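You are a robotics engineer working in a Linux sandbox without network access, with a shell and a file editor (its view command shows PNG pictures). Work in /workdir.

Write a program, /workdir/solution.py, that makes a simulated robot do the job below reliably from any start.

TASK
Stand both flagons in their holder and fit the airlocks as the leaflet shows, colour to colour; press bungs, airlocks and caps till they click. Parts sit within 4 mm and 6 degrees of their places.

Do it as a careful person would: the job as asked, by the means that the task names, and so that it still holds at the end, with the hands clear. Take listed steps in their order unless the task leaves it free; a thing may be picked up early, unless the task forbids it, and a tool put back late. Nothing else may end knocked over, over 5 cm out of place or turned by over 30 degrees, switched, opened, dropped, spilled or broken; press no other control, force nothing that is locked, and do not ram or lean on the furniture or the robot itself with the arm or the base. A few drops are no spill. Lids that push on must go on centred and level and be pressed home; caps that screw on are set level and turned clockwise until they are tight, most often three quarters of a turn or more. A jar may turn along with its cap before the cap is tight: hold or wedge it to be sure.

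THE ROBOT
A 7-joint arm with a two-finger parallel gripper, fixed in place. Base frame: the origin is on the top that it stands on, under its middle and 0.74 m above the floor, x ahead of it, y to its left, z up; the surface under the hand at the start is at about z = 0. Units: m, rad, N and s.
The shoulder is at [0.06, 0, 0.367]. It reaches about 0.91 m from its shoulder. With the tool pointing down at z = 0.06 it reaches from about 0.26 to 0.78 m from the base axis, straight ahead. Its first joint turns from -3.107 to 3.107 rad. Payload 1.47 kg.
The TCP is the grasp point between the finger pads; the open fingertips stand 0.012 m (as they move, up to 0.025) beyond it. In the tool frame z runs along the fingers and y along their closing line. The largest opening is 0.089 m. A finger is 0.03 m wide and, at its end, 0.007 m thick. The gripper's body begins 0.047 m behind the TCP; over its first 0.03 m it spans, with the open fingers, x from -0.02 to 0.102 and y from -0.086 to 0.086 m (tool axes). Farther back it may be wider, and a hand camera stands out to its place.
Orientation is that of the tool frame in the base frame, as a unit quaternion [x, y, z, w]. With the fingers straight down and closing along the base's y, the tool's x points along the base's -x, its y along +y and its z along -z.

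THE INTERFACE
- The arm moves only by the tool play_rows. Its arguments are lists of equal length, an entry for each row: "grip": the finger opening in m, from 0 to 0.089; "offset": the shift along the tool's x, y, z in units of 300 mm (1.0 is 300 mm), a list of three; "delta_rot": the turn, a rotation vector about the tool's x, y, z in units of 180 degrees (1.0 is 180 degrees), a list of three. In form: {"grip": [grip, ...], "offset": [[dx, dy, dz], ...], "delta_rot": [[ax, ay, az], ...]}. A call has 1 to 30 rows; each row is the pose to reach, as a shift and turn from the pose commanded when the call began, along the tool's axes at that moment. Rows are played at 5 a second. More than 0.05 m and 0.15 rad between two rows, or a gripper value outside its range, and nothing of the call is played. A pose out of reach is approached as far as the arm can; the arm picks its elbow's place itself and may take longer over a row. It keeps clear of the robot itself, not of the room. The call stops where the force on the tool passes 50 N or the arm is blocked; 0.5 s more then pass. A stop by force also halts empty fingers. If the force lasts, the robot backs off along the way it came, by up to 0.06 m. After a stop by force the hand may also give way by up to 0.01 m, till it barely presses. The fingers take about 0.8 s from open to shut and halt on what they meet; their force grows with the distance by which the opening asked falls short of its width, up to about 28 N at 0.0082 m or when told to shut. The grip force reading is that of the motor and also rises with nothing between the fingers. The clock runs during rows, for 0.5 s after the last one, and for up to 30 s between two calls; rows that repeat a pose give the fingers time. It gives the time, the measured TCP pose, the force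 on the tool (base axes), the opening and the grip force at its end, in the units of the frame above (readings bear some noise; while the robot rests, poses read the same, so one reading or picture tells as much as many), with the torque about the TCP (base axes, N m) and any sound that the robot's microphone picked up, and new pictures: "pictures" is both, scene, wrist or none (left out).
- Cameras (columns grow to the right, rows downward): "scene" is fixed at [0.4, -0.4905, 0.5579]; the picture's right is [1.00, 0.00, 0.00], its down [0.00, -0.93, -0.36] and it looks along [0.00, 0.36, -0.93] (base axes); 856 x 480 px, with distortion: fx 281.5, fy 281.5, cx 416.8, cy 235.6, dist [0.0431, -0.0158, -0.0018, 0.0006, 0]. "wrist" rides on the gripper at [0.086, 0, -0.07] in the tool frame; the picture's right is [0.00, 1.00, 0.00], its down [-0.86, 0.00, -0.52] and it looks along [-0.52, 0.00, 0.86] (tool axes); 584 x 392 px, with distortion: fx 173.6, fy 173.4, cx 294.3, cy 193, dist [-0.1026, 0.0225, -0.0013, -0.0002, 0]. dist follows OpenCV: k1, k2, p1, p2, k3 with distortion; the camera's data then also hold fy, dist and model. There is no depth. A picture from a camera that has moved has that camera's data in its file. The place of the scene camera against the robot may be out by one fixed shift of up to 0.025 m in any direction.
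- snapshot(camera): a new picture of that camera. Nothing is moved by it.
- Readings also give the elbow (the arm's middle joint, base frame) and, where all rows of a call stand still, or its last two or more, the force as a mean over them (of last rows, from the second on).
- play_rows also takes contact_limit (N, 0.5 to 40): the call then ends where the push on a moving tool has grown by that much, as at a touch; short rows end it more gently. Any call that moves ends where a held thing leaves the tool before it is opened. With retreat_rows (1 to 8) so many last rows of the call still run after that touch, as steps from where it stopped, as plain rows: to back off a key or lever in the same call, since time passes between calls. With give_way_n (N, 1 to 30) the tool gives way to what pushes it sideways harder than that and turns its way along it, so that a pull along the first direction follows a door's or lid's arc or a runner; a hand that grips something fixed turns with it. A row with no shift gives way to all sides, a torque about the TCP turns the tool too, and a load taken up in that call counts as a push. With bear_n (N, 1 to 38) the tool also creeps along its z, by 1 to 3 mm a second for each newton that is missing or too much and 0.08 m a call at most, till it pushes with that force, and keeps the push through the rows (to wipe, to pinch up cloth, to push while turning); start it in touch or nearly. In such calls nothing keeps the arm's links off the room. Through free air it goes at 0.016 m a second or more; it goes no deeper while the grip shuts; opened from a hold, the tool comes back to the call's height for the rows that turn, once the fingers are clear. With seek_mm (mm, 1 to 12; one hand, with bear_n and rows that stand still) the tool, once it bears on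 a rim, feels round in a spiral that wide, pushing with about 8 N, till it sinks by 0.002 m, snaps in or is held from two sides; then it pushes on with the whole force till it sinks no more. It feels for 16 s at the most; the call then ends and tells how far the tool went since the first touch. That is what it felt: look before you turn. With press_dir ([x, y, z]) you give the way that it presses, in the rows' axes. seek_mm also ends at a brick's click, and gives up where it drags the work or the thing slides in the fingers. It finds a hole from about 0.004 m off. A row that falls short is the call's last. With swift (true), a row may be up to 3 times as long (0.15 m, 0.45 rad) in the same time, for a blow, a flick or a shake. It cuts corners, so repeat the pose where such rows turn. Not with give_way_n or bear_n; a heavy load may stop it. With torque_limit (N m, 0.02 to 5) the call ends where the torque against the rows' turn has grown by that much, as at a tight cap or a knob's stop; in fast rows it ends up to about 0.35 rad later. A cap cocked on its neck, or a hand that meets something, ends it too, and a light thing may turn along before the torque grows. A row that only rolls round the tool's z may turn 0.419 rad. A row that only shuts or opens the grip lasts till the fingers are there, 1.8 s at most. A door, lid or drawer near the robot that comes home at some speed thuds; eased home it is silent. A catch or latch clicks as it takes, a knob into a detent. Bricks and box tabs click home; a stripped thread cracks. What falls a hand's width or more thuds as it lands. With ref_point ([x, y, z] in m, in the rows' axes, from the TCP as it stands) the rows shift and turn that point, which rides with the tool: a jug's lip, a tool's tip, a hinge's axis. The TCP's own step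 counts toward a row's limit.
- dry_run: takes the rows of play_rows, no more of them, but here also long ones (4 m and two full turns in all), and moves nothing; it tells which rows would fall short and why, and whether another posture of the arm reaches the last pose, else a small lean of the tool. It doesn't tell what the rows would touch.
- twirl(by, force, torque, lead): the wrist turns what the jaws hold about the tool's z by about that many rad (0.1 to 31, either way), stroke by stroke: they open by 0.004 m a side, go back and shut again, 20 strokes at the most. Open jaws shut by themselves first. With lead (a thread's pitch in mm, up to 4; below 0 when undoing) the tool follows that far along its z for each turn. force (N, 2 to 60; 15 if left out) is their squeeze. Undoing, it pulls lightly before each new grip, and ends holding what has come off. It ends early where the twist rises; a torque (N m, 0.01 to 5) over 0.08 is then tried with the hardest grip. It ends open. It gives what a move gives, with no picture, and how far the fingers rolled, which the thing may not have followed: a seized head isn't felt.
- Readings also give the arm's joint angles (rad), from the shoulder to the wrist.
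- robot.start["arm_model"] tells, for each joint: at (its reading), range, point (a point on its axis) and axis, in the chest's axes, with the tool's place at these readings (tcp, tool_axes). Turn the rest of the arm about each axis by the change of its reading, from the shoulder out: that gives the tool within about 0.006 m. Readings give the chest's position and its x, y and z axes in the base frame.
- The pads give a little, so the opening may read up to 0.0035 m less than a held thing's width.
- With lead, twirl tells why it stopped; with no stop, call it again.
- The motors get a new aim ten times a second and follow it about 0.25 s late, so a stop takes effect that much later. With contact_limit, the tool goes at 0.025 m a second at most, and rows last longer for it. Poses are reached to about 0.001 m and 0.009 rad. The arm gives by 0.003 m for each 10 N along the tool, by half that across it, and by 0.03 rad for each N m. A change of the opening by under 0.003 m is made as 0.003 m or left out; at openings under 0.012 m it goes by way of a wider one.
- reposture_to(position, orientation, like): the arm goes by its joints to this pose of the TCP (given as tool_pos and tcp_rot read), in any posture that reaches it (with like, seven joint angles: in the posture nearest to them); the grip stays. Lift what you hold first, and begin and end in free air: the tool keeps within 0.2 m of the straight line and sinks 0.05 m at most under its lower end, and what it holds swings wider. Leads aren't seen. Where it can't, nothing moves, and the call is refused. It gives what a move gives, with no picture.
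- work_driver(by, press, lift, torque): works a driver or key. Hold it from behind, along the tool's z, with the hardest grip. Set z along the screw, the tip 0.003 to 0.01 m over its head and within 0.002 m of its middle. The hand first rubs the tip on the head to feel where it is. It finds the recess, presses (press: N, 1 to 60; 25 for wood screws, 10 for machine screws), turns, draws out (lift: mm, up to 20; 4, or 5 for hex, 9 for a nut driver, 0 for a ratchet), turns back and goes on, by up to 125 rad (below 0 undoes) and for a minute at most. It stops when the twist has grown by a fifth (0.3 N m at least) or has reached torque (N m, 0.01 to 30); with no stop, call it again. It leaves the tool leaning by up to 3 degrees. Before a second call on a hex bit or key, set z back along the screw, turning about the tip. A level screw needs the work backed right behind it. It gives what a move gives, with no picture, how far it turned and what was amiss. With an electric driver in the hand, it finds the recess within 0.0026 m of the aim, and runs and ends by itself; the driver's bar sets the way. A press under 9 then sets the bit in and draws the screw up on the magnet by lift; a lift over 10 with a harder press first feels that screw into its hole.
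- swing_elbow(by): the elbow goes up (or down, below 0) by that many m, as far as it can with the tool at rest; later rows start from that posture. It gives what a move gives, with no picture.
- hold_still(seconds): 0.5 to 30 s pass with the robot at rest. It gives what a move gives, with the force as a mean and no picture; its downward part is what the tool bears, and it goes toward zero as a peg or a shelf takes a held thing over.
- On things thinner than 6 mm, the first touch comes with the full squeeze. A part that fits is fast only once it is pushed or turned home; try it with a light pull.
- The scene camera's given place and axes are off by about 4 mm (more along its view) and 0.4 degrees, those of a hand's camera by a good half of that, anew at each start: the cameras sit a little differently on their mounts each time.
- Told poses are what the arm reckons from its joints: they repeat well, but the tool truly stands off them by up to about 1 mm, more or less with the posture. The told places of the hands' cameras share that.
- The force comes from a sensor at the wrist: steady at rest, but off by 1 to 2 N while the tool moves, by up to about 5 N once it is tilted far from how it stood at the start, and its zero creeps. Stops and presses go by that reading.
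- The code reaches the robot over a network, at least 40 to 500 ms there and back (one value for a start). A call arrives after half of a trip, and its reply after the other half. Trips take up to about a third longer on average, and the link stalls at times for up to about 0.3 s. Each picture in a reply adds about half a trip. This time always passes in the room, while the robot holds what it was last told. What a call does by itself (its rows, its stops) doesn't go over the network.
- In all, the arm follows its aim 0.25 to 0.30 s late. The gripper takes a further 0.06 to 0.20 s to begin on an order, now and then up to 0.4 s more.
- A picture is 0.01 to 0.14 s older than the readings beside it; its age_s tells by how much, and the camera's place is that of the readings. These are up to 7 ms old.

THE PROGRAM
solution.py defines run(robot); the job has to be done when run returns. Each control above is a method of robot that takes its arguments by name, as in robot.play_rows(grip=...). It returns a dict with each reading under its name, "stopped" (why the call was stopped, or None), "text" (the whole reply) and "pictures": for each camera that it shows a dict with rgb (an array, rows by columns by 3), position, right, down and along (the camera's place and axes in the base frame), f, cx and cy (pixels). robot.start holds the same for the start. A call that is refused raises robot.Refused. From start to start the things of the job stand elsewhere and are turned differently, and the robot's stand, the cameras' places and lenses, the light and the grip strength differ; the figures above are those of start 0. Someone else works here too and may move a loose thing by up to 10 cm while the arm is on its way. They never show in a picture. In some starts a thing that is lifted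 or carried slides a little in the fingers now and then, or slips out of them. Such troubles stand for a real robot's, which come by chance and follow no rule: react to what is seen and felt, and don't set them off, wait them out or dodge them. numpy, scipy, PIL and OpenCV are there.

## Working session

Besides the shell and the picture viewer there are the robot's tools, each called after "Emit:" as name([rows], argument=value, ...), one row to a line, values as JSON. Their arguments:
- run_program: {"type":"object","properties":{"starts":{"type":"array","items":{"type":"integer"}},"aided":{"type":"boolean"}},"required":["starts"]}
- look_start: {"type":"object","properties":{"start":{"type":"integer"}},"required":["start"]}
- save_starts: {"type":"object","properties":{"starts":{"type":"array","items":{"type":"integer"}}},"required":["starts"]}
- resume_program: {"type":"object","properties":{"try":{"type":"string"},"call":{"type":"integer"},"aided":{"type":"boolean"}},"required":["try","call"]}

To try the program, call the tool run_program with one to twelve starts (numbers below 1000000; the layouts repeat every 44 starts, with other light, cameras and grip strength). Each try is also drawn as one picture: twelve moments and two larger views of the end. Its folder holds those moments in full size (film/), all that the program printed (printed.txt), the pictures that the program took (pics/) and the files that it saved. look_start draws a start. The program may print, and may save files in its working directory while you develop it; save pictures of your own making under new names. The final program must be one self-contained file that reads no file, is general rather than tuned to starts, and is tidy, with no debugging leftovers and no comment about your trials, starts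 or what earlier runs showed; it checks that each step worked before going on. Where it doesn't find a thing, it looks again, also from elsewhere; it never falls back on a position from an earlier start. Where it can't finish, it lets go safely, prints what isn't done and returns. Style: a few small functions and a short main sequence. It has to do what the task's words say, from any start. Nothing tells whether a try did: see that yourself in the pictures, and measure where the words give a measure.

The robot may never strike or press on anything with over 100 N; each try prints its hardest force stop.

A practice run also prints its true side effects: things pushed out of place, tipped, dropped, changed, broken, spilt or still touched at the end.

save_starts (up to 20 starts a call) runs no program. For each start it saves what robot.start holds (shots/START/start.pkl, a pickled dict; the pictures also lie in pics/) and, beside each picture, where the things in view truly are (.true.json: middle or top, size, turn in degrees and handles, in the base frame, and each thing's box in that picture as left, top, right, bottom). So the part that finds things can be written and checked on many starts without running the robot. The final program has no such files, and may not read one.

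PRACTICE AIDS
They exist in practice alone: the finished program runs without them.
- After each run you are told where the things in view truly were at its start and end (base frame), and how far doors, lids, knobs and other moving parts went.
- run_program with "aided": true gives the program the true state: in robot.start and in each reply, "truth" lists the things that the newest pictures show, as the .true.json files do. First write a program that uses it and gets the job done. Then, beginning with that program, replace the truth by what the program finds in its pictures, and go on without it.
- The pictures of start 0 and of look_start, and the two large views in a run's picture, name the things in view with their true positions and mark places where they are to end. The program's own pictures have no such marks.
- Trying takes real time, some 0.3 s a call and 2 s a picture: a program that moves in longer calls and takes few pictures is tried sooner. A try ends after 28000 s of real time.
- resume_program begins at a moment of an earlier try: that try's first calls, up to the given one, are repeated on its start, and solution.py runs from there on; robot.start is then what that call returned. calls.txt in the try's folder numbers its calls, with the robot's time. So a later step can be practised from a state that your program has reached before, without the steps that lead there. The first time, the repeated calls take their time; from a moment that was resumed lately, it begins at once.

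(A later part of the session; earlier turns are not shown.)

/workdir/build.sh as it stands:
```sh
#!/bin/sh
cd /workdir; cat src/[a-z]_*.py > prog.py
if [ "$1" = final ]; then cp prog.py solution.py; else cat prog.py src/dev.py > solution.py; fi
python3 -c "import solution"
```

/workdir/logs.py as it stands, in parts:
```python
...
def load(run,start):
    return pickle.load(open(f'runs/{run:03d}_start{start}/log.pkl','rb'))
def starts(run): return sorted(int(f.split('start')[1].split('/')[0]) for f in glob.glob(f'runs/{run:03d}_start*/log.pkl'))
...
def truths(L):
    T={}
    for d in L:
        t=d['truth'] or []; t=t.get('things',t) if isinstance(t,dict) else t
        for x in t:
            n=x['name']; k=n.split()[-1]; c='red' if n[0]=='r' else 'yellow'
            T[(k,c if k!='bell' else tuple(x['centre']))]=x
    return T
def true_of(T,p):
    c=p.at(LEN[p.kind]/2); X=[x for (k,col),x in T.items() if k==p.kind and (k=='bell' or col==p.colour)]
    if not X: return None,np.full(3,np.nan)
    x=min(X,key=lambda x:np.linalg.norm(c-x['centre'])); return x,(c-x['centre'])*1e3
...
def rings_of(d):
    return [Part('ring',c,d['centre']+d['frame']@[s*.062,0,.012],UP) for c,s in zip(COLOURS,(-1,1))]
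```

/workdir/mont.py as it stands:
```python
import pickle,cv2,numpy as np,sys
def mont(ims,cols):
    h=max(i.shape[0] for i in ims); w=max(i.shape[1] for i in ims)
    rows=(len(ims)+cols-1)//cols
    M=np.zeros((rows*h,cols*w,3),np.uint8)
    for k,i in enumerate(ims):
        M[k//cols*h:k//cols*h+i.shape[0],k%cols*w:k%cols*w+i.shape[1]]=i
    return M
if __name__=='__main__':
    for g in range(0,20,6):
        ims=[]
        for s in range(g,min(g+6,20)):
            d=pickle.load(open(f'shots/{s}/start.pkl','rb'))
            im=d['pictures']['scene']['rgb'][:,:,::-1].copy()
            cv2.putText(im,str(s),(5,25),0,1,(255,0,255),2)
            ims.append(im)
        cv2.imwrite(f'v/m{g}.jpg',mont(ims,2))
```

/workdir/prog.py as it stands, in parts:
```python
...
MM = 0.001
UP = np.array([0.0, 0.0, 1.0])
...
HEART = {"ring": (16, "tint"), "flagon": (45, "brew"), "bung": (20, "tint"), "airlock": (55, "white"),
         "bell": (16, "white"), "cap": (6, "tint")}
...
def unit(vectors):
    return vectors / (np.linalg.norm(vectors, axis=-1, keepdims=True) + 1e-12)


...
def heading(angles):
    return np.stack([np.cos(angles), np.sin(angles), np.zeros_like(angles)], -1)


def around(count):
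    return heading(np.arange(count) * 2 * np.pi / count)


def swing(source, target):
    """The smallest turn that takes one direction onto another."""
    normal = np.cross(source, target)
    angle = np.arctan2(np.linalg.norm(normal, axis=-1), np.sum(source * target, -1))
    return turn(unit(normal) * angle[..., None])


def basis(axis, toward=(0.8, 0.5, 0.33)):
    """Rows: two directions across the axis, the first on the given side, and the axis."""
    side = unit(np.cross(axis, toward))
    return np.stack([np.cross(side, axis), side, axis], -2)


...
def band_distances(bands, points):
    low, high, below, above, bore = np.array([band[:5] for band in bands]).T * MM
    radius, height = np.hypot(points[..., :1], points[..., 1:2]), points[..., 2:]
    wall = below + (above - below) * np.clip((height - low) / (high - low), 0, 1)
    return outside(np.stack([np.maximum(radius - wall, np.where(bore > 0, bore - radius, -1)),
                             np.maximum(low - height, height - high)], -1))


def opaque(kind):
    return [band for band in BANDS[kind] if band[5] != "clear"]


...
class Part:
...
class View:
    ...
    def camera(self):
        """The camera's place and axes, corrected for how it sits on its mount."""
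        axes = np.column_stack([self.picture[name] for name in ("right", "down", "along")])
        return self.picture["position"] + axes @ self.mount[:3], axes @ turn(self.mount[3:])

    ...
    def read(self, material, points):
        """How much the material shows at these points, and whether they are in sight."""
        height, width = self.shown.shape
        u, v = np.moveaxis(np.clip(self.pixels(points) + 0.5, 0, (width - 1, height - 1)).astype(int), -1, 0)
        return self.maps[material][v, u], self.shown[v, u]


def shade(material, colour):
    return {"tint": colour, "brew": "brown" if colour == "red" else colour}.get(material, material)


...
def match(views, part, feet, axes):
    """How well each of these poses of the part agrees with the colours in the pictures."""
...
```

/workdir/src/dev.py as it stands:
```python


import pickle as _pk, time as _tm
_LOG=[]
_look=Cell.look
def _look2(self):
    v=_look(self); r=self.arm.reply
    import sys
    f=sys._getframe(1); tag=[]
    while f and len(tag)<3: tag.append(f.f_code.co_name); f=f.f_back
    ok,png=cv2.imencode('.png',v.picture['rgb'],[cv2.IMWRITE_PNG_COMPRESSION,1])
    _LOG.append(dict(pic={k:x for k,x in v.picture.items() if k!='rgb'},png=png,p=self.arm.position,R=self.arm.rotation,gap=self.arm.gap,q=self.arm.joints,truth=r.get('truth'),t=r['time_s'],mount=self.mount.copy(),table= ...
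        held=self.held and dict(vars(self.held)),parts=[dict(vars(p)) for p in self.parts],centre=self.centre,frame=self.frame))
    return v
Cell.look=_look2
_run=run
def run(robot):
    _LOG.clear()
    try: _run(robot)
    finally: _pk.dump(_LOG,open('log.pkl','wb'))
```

View /workdir/v/a.jpg

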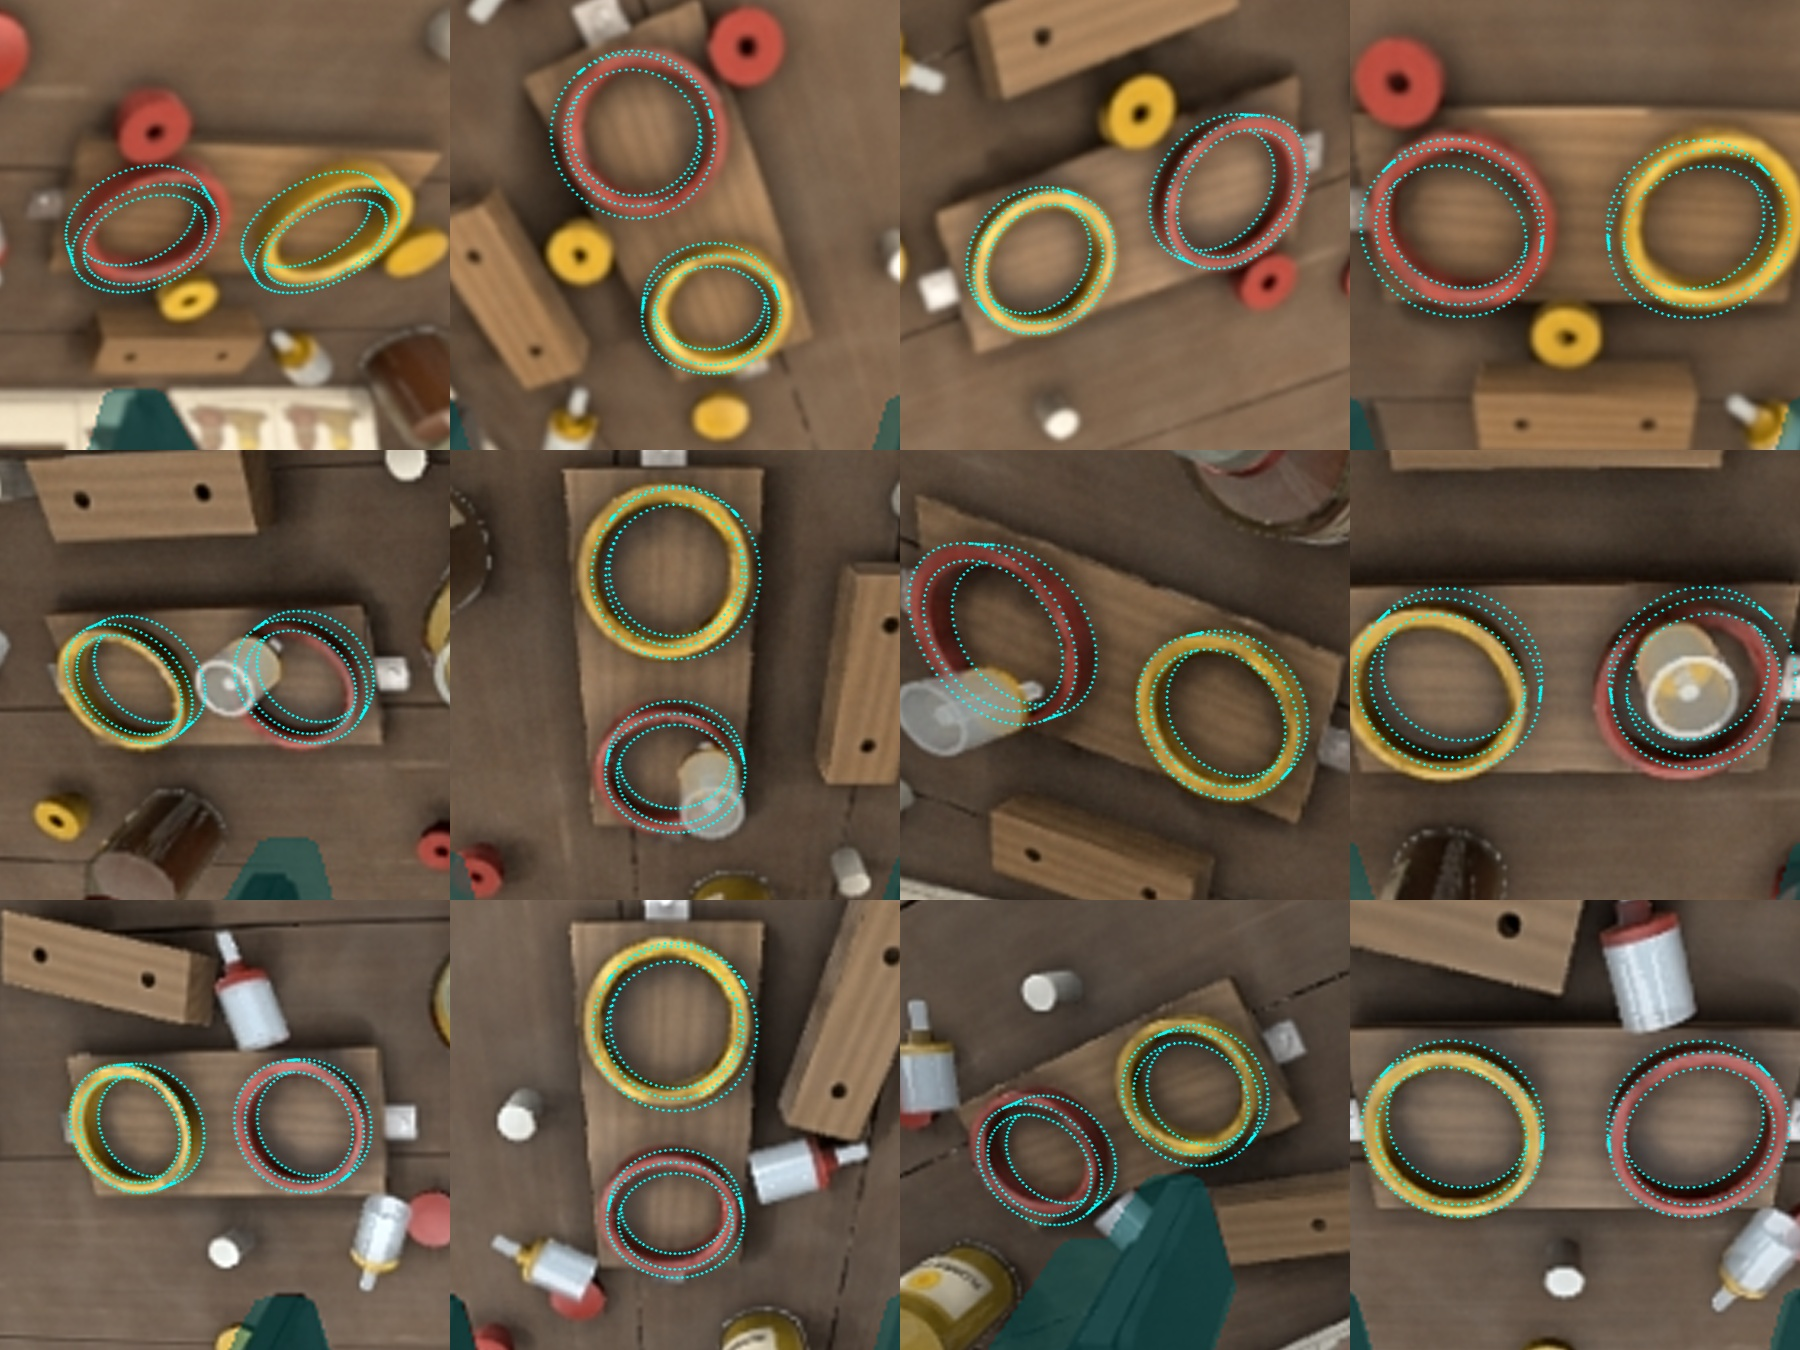

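```bash
cd /workdir && cat > src/c_fit.py <<'E'
def outline(part, eye):
    """The part's edges that show from the eye: points counted from its foot, directions, the band on each side."""
    bands, frame = opaque(part.kind), basis(part.axis, eye - part.foot)
    local, length = frame @ (eye - part.foot), max(band[1] for band in bands)
    walls = [band for band in bands if band[5] != "dark"]
    corners = [(band[2], height, band[5]) for band in walls for height in band[:2]]
    circles = {corner[:2] for corner in corners if corners.count(corner) == 1}
    circles |= {(band[4], height) for band in walls for height in band[:2] if band[4] and height in (0, length)}
    pieces = []
    for radius, height in sorted(circles):
        spokes = around(int(12 + 1.2 * radius))
        pieces.append(np.c_[(spokes * radius + UP * height) * MM, np.cross(UP, spokes)])
    for (low, high, radius, *_), side in product(walls, (1, -1)):
        if radius * MM < local[0]:
            spoke = heading(side * np.arccos(radius * MM / local[0]))
            pieces += [np.r_[(spoke * radius + UP * height) * MM, UP][None] for height in np.arange(low + 1, high, 2.5)]
    points, tangents = np.hsplit(np.vstack(pieces), 2)
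    rays, depths = unit(points - local), np.arange(-70, 70, 1.5)[:, None] * MM
    free = band_distances(bands, points[:, None] + rays[:, None] * depths[:46]).min((1, 2)) > -0.3 * MM
    points, tangents, rays = points[free], tangents[free], rays[free]
    beside = points[:, None] + unit(np.cross(rays, tangents))[:, None] * [[-MM], [MM]]
    hits = (band_distances(bands, beside[:, :, None] + rays[:, None, None] * depths) < 0.4 * MM).reshape(len(rays), 2, -1)
    return points @ frame, tangents @ frame, np.where(hits.any(2), hits.argmax(2) % len(bands), -1)


def nearest_edges(view, part, points, tangents, sides, reach):
    """For each point: the pixel of a fitting edge near it, the direction across that edge, and how clear it is."""
    pixels = view.pixels(points)
    along = unit(view.pixels(points + 0.1 * MM * tangents) - pixels)
    across, steps = along[:, ::-1] * (-1, 1), np.arange(-reach - 2, reach + 2.1, 0.25)
    lines = pixels[:, None] + across[:, None] * steps[:, None]

    def sample(image, shift=0.0):
        return cv2.remap(image, (lines + shift * along[:, None]).astype(np.float32), None, cv2.INTER_CUBIC)

    shown = np.clip([sample(view.maps[shade(band[5], part.colour)]) for band in opaque(part.kind)], 0, 1)
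    shown = shown[np.where(sides < 0, sides[:, ::-1], sides), np.arange(len(points))[:, None]]
    shown = np.where(sides[..., None] < 0, 1 - shown, shown)
    fitting = 0.15 + shown[:, 0, :-14] * shown[:, 1, 14:]
    colours = sample(view.rgb, -0.7) + sample(view.rgb) + sample(view.rgb, 0.7)
    slope = np.linalg.norm(gaussian_filter1d(colours, 2.5, axis=1, order=1), axis=2)
    before, here, after = slope[:, 6:-8], slope[:, 7:-7], slope[:, 8:-6]
    steps = steps[7:-7] + np.clip(0.125 * (before - after) / np.minimum(before - 2 * here + after, -1e-9), -0.2, 0.2)
    strength = ((here >= before) & (here > after)) * fitting * here ** 2 / (here ** 2 + 60)
    best = np.arange(len(points)), (strength * here ** 0.5 * np.exp(-(steps / reach) ** 2)).argmax(1)
    return pixels + across * steps[best][:, None], across, strength[best]


def align(views, parts, leeway, frame=np.eye(3), calibrate=False):
    """Shift and tilt the parts till their outlines lie on edges in the pictures; returns the share that does.

    leeway tells how far heart and axis may plausibly go along the axes of the frame."""
    firsts, mount = [replace(part) for part in parts], views[0].mount
    scale = np.r_[np.tile(leeway, len(parts)), [0.006] * 3 * calibrate, [0.01] * 3 * calibrate]
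    changes = np.zeros(len(scale))

    def misfits(changes):
        steps = (changes * scale).reshape(-1, 2, 3)
        if calibrate:
            mount[:] = steps[-1].ravel()
        for part, first, (shift, lean) in zip(parts, firsts, steps @ frame.T):
            part.axis = unit(first.axis + lean)
            part.foot = part.foot + first.heart + shift - part.heart
        return [((view.pixels(part.foot + points @ swing(axis, part.axis).T) - pixels) * across).sum(1)
                for view, part, axis, points, pixels, across, _ in marks]

    def costs(changes):
        return np.concatenate([changes] + [misfit / np.hypot(1, misfit * 2 / reach) * mark[-1] * 0.5
                                           for misfit, mark in zip(misfits(changes), marks)])

    for reach in (6, 4, 2.5, 1.5):
        marks = []
        for view, part in product(views, parts):
            points, tangents, sides = outline(part, view.camera()[0])
            seen = view.read("plain", part.foot + points)[1] > 0
            if seen.sum() > 10:
                marks.append((view, part, part.axis, points[seen], *nearest_edges(
                    view, part, part.foot + points[seen], tangents[seen], sides[seen], reach)))
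        if not marks:
            return 0.0
        changes = least_squares(costs, changes, ftol=1e-3, max_nfev=10).x
        left = misfits(changes)
    return np.mean(np.concatenate([(abs(misfit) < 0.7) * mark[-1] for misfit, mark in zip(left, marks)]))


def polish(views, part, leeway, frame=np.eye(3)):
    """Try poses round the part's present one, keep the one that fits the colours best, and return its score."""
    noise = np.random.default_rng(0).normal(size=(5, 120, 2, 3)) * np.reshape(leeway, (2, 3)) @ frame.T
    noise[:, 0] = 0
    for steps, size in zip(noise, (1, 0.7, 0.45, 0.25, 0.12)):
        axes = unit(part.axis + size * steps[:, 1])
        feet = part.heart + size * steps[:, 0] - axes * HEART[part.kind][0] * MM
        scores = match(views, part, feet, axes)
        part.foot, part.axis = feet[scores.argmax()], axes[scores.argmax()]
    return scores.max()


FIXED = 1e-5
STANDING = (0.006, 0.006, FIXED, FIXED, FIXED, FIXED)
LYING = (0.006, 0.006, FIXED, 0.2, 0.2, FIXED)
FREE = (0.006, 0.006, 0.006, 0.15, 0.15, 0.15)


E
./build.sh; cat > t_cal.py <<'E'
from logs import *
import time
ims=[]
for s in starts(20):
    L=load(20,s); m=np.zeros(6); V=[view(d,m) for d in L]; R=rings_of(L[-1]); t=time.time()
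    for r in R: polish(V,r,STANDING)
    q=align(V,R,STANDING,calibrate=True); t=time.time()-t
    T=truths(L); E=[]
    for (k,c),x in T.items():
        if k in('bung','cap'):
            p=Part(k,c,np.array(x['centre'])*[1,1,0],UP); align(V,[p],STANDING); E.append(true_of(T,p)[1][:2])
    S=[]
    for v in V:
        r=[replace(x) for x in R]; align([v],r,STANDING); S.append(np.linalg.norm(np.mean([(a.foot-b.foot)[:2]*1e3 for a,b in zip(r,R)],0)))
    print(s,len(V),f'{q:.2f} {t:.1f}s',np.round(m*1e3,1),'sp %.1f'%(1e3*np.linalg.norm(R[0].foot-R[1].foot)),np.round(np.mean(E,0),1),np.round(np.std(E,0),1),np.round(S,1))
E
python3 t_cal.py
```

```text
0 9 0.64 1.6s [ 0.2 -1.7 -1.7  3.  -2.7  1.2] sp 123.9 [0.2 0.8] [0.2 0.5] [0.2 0.2 0.4 0.2 0.2 0.2 0.3 0.1 0.3]
2 9 0.62 1.3s [-1.1  0.4  0.2  0.8 -2.  -1.6] sp 123.9 [-0.3  1.2] [0.1 0.2] [0.6 0.4 0.3 0.3 0.3 0.  0.1 0.2 0.1]
7 9 0.55 1.0s [-0.6 -0.4 -3.6 -0.3  0.3  3.4] sp 123.7 [-0.8 -1.2] [0.2 0.5] [0.  0.7 0.5 0.2 0.3 0.1 0.1 0.2 0.2]
9 8 0.60 1.0s [-3.6  1.9 -4.9 -3.1  2.5 -2. ] sp 123.8 [0.9 0.1] [0.1 0.2] [0.3 0.5 0.2 0.4 0.4 0.2 0.1 0.4]
13 9 0.57 1.1s [-1.   0.4 -5.9 -1.9 -0.8  0.6] sp 123.8 [0.2 0.4] [0.2 0.2] [0.4 0.1 0.3 0.1 0.4 0.3 0.2 0.3 0.1]
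15 9 0.58 1.2s [ 1.6 -2.2  2.3 -2.5 -1.   3.1] sp 124.0 [-2.1  0.3] [0.4 0.1] [0.8 0.2 0.3 0.  0.1 0.1 0.2 0.2 0.2]
22 9 0.61 1.2s [ 0.4  0.1 -2.1 -2.1  0.9  1.4] sp 124.0 [ 1.4 -0.4] [0.1 0.3] [0.4 0.4 0.6 0.3 0.6 0.2 0.1 0.4 0.1]
23 9 0.60 1.2s [ 1.2  0.1 -2.8 -0.1 -2.3  5.6] sp 124.1 [-0.4 -1.8] [0.6 0.3] [0.5 0.3 0.4 0.3 0.4 0.2 0.1 0.4 0.2]
24 9 0.68 1.1s [-0.7  1.9 -4.7 -3.5  2.8 -0.8] sp 124.0 [-1.3 -0.7] [0.2 0.4] [0.1 0.1 0.1 0.1 0.1 0.3 0.1 0.1 0.1]
25 8 0.64 1.1s [-1.3  3.5 -0.   4.1  4.4 -0.8] sp 124.0 [-1.3 -1.2] [0.1 0.1] [0.9 0.1 0.3 0.1 0.2 0.2 0.1 0.1]
27 9 0.67 1.2s [ 1.2  1.1 -4.   1.2  1.  -1.7] sp 123.9 [-0.  -0.6] [0.1 0.4] [0.5 0.3 1.  0.2 0.4 0.4 0.1 0.3 0.1]
42 8 0.63 1.2s [ 0.2  1.2 -0.4 -1.2 -0.5 -0.4] sp 124.0 [0.7 1. ] [0.1 0.5] [0.2 0.3 0.1 0.3 0.3 0.1 0.2 0. ]
```

```bash
cd /workdir && wc -l src/*.py *.py
```

```text
   142 src/a_shapes.py
   146 src/b_vision.py
   103 src/c_fit.py
    89 src/d_arm.py
    20 src/dev.py
   129 src/e_cell.py
    10 src/z_main.py
    13 fake.py
    53 fit.py
    26 geo.py
    29 kin.py
    60 lib0.py
    35 logs.py
     1 model1.py
    17 mont.py
   619 prog.py
     6 snaps.py
   639 solution.py
    15 t_cal.py
     8 t_plan.py
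    18 t_ring.py
  2178 total
```

```bash
cd /workdir && cat src/a_shapes.py src/b_vision.py
```

```text
"""Stand two flagons in their holder, then fit each with its bung, airlock, bell and cap."""
from dataclasses import dataclass, replace
from functools import cache
from itertools import product

import cv2
import numpy as np
from scipy.ndimage import distance_transform_edt, gaussian_filter1d
from scipy.optimize import least_squares
from scipy.spatial.transform import Rotation

MM = 0.001
UP = np.array([0.0, 0.0, 1.0])
COLOURS = ("yellow", "red")

# Every part is round. A band is: from height, to height, outer radius at those two, inner radius (mm), material.
BANDS = {
    "ring": [(0, 18.5, 45, 45, 37.5, "tint")],
    "flagon": [(0, 85, 36, 36, 33, "clear"), (85, 105, 36, 19.5, 15.5, "clear"), (4, 78, 31.5, 31.5, 0, "brew"),
               (110, 120, 20.1, 20.1, 15.5, "tint"), (120, 135, 19.5, 19.5, 15.5, "glass")],
    "bung": [(0, 14, 13.2, 13.2, 5, "tint"), (14, 27, 18.6, 18.6, 5, "tint"), (1, 26, 5, 5, 0, "dark")],
    "airlock": [(0, 20, 4.5, 4.5, 0, "glass"), (20, 31, 7, 7, 0, "tint"), (31, 36, 17, 17, 0, "tint"),
                (36, 74, 17, 17, 14, "white")],
    "bell": [(0, 30, 11, 11, 9, "white"), (30, 32, 11, 11, 0, "white")],
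    "cap": [(0, 8, 20.6, 20.6, 17.5, "tint"), (8, 11, 20.6, 20.6, 0, "tint")],
}
# A point on each part's axis that shows one material from every side: its height (mm) and that material.
HEART = {"ring": (16, "tint"), "flagon": (45, "brew"), "bung": (20, "tint"), "airlock": (55, "white"),
         "bell": (16, "white"), "cap": (6, "tint")}
BOARD, RING_SPACING = 0.012, 0.124


class Trouble(Exception):
    """A step did not work."""


# ---------------------------------------------------------------- geometry

def unit(vectors):
    return vectors / (np.linalg.norm(vectors, axis=-1, keepdims=True) + 1e-12)


def turn(vectors):
    return Rotation.from_rotvec(vectors).as_matrix()


def heading(angles):
    return np.stack([np.cos(angles), np.sin(angles), np.zeros_like(angles)], -1)


def around(count):
    return heading(np.arange(count) * 2 * np.pi / count)


def swing(source, target):
    """The smallest turn that takes one direction onto another."""
    normal = np.cross(source, target)
    angle = np.arctan2(np.linalg.norm(normal, axis=-1), np.sum(source * target, -1))
    return turn(unit(normal) * angle[..., None])


def basis(axis, toward=(0.8, 0.5, 0.33)):
    """Rows: two directions across the axis, the first on the given side, and the axis."""
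    side = unit(np.cross(axis, toward))
    return np.stack([np.cross(side, axis), side, axis], -2)


def outside(excess):
    """Signed distance from a shape, given by how far a point exceeds each of its bounds."""
    return np.linalg.norm(np.maximum(excess, 0), axis=-1) + np.minimum(excess.max(-1), 0)


def band_distances(bands, points):
    low, high, below, above, bore = np.array([band[:5] for band in bands]).T * MM
    radius, height = np.hypot(points[..., :1], points[..., 1:2]), points[..., 2:]
    wall = below + (above - below) * np.clip((height - low) / (high - low), 0, 1)
    return outside(np.stack([np.maximum(radius - wall, np.where(bore > 0, bore - radius, -1)),
                             np.maximum(low - height, height - high)], -1))


def opaque(kind):
    return [band for band in BANDS[kind] if band[5] != "clear"]


@dataclass(eq=False)
class Part:
    kind: str
    colour: str
    foot: np.ndarray = None
    axis: np.ndarray = None

    def __str__(self):
        return f"{self.colour} {self.kind}"

    def at(self, height):
        return self.foot + self.axis * height

    @property
    def heart(self):
        return self.at(HEART[self.kind][0] * MM)

    def distance(self, points):
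        return band_distances(BANDS[self.kind], (points - self.foot) @ basis(self.axis).T).min(-1)

    def hoops(self):
        """Points round both ends of each band."""
        return [self.foot + np.vstack([around(16) * below + UP * low, around(16) * above + UP * high])
                @ basis(self.axis) * MM for low, high, below, above, *_ in BANDS[self.kind]]

    def moved(self, position, rotation):
        return replace(self, foot=position + rotation @ self.foot, axis=rotation @ self.axis)


@dataclass(eq=False)
class Box:
    centre: np.ndarray
    rotation: np.ndarray
    half: tuple

    def distance(self, points):
        return outside(abs((points - self.centre) @ self.rotation) - self.half)


def fingertip(gap):
    """How far the fingertips stand beyond the TCP at this opening."""
    return np.sqrt(0.055 ** 2 - (gap / 2 - 0.009) ** 2) - 0.030


def lattice(low, high, step):
    lines = [np.linspace(a, b, int(np.ceil(abs(b - a) / step)) + 1) for a, b in zip(low, high)]
    return np.stack(np.meshgrid(*lines), -1).reshape(-1, 3)


def finger_blocks(gap):
    """Points of the tips, pads and links of both fingers, in the tool frame."""
    tip, face = fingertip(gap), gap / 2
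    blocks = [lattice((-0.015, face, tip - 0.018), (0.015, face + 0.008, tip), 0.01),
              lattice((-0.015, face, tip - 0.042), (0.015, face + 0.016, tip - 0.018), 0.016),
              lattice((-0.018, face, -0.06), (0.018, face + 0.04, tip - 0.045), 0.02)]
    return [block * (1, side, 1) for block in blocks for side in (1, -1)]


# ---------------------------------------------------------------- seeing

def ramp(values, start, end):
    return np.clip((values - start) / (end - start), 0, 1)


def hues(rgb):
    """Redness, yellowness and brightness, as logarithms."""
    red, green, blue = np.moveaxis(np.log(cv2.GaussianBlur(rgb.astype(np.float32), (0, 0), 0.5) + 4), -1, 0)
    return np.stack([red - green, green - blue, (red + green + blue) / 3], -1)


def table_hue(picture):
    values = hues(picture["rgb"]).reshape(-1, 3)
    return np.median(values[((values > (0.05, 0.08, 3.3)) & (values < (0.35, 0.35, 5.2))).all(1)], 0)


class View:
    """A picture, its camera, and a map for each material, judged against the colour of the table."""

    def __init__(self, picture, table, mount):
        self.picture, self.mount = picture, mount
        self.rgb = picture["rgb"].astype(np.float32)
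        self.shown = np.pad(np.ones(np.subtract(self.rgb.shape[:2], 8), np.uint8), 4)
        redness, yellowness, light = np.moveaxis(hues(picture["rgb"]) - table, -1, 0)
        red, yellow = ramp(redness - yellowness, 0.18, 0.34), ramp(yellowness - redness, 0.18, 0.36)
        glass = ramp(redness, -0.05, -0.11) * ramp(light, -0.6, -0.3) * (1 - yellow)
        brown = ramp(redness, 0.07, 0.15) * (1 - red) * (1 - yellow)
        plain = 1 - np.max([red, yellow, glass, brown], 0)
        self.maps = dict(red=red, yellow=yellow, glass=glass, brown=brown, white=glass * ramp(light, -0.2, 0.2),
                         dark=ramp(light - cv2.blur(cv2.dilate(light, np.ones((9, 9))), (5, 5)), -0.2, -0.6),
                         wood=plain * ramp(light, 0.0, 0.25), plain=plain)

    def camera(self):
        """The camera's place and axes, corrected for how it sits on its mount."""
        axes = np.column_stack([self.picture[name] for name in ("right", "down", "along")])
        return self.picture["position"] + axes @ self.mount[:3], axes @ turn(self.mount[3:])

    def pixels(self, points):
        (eye, axes), lens = self.camera(), self.picture
        x, y, z = np.moveaxis((points - eye) @ axes, -1, 0)
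        z = np.maximum(z, 0.4 * np.hypot(x, y) + 1e-6)
        x, y = x / z, y / z
        (k1, k2, p1, p2, k3), r = lens["dist"], x * x + y * y
        gain = 1 + r * (k1 + r * (k2 + r * k3))
        return np.stack([lens["cx"] + lens["f"] * (x * gain + 2 * p1 * x * y + p2 * (r + 2 * x * x)),
                         lens["cy"] + lens["fy"] * (y * gain + 2 * p2 * x * y + p1 * (r + 2 * y * y))], -1)

    def hide(self, blocks):
        for block in blocks:
            hull = cv2.convexHull(self.pixels(block).round().astype(np.int32))
            cv2.fillConvexPoly(self.shown, hull, 0)
            cv2.polylines(self.shown, [hull], True, 0, 5)

    def read(self, material, points):
        """How much the material shows at these points, and whether they are in sight."""
        height, width = self.shown.shape
        u, v = np.moveaxis(np.clip(self.pixels(points) + 0.5, 0, (width - 1, height - 1)).astype(int), -1, 0)
        return self.maps[material][v, u], self.shown[v, u]


def shade(material, colour):
    return {"tint": colour, "brew": "brown" if colour == "red" else colour}.get(material, material)


def agreement(views, probes):
    """Score from 0 to 1 for each guess. probes(view) yields: material, if it should show, points, their weight."""
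    total = count = 0
    for view in views:
        eye, rows = view.camera()[0], []
        for material, wanted, points, weight in probes(view):
            value, seen = view.read(material, points)
            seen = seen * (weight / np.linalg.norm(points[:, 0] - eye, axis=-1))[:, None]
            rows.append(((seen * (value if wanted else 1 - value)).mean(1), seen.mean(1)))
        total, count = total + np.array(rows)[:, 0], count + np.array(rows)[:, 1]
    return np.exp(np.log((total + 0.05) / (count + 0.2)).mean(0))


@cache
def stencil(kind, samples=24):
    """For each material: points seen on it and just beside it, from every ten degrees off the axis."""
    bands = opaque(kind)
    length, radius = max(band[1] for band in bands), max(band[2] for band in bands)
    half = np.hypot(length / 2, radius) + 8
    line, step = np.linspace(-half, half, 56, retstep=True)
    groups = {(band[5], wanted): (np.zeros((19, samples, 3)), np.zeros(19))
              for band in bands for wanted in (True, False) if wanted or band[5] not in ("dark", "glass")}
    for index, angle in enumerate(np.radians(np.arange(0, 181, 10))):
        cube = (np.stack(np.meshgrid(line, line, -line, indexing="ij"), -1) @ turn([0, -angle, 0]) + UP * length / 2) * MM
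        inside = band_distances(bands, cube) <= 0
        gap, nearest = distance_transform_edt(~inside.any((2, 3)), step, return_indices=True)
        depth = inside.any(3).argmax(2)[tuple(nearest)]
        rows, columns = np.indices(depth.shape)
        names = np.array([band[5] for band in bands])[inside[rows, columns, depth].argmax(2)][tuple(nearest)]
        for (material, wanted), (points, weight) in groups.items():
            region = (names == material) & ((gap == 0) if wanted else (gap > 2) & (gap < 4 + 1.5 * step))
            found = cube[rows, columns, depth][region]
            if len(found) > 3:
                points[index], weight[index] = found[np.linspace(0, len(found) - 1, samples).astype(int)], 1
    return groups


def match(views, part, feet, axes):
    """How well each of these poses of the part agrees with the colours in the pictures."""
    def probes(view):
        toward = unit(view.camera()[0] - feet - axes * HEART[part.kind][0] * MM)
        index = np.round(np.degrees(np.arccos(np.clip((toward * axes).sum(1), -1, 1))) / 10).astype(int)
        frames = basis(axes, toward)
        for (material, wanted), (points, weight) in stencil(part.kind).items():
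            yield shade(material, part.colour), wanted, feet[:, None] + points[index] @ frames, weight[index]
    return agreement(views, probes)


def likeness(views, part):
    return match(views, part, part.foot[None], part.axis[None])[0]


def resting(kind, axis):
    """Height of the part's foot over whatever it rests on."""
    sine = np.sqrt(np.maximum(1 - axis[..., 2] ** 2, 0))
    return np.max([radius * sine - height * axis[..., 2] for low, high, below, above, *_ in BANDS[kind]
                   for height, radius in ((low, below), (high, above))], 0) * MM


def candidates(views, part, spots, stances, count=5):
    """The best separate poses of the part, with its heart over these spots, in these stances (axis, floor)."""
    height, material = HEART[part.kind]
    core = around(6) * 0.041 if part.kind == "ring" else np.zeros((1, 3))

    @cache
    def seeds(level):
        hearts = spots * (1, 1, 0) + UP * level
        score = agreement(views, lambda view: [(shade(material, part.colour), True, hearts[:, None] + core, 1)])
        return hearts[score > 0.5]

    feet = [seeds(round(floor + resting(part.kind, axis) + axis[2] * height * MM, 3)) - axis * height * MM
            for axis, floor in stances]
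    axes = np.repeat([axis for axis, _ in stances], [len(group) for group in feet], 0)
    feet, found = np.vstack(feet), []
    scores = match(views, part, feet, axes)
    while len(found) < count and scores.max(initial=0) > 0.3:
        found.append(replace(part, foot=feet[scores.argmax()], axis=axes[scores.argmax()]))
        scores[(np.linalg.norm(feet + axes * height * MM - found[-1].heart, axis=1) < 0.025)] = 0
    return found
```

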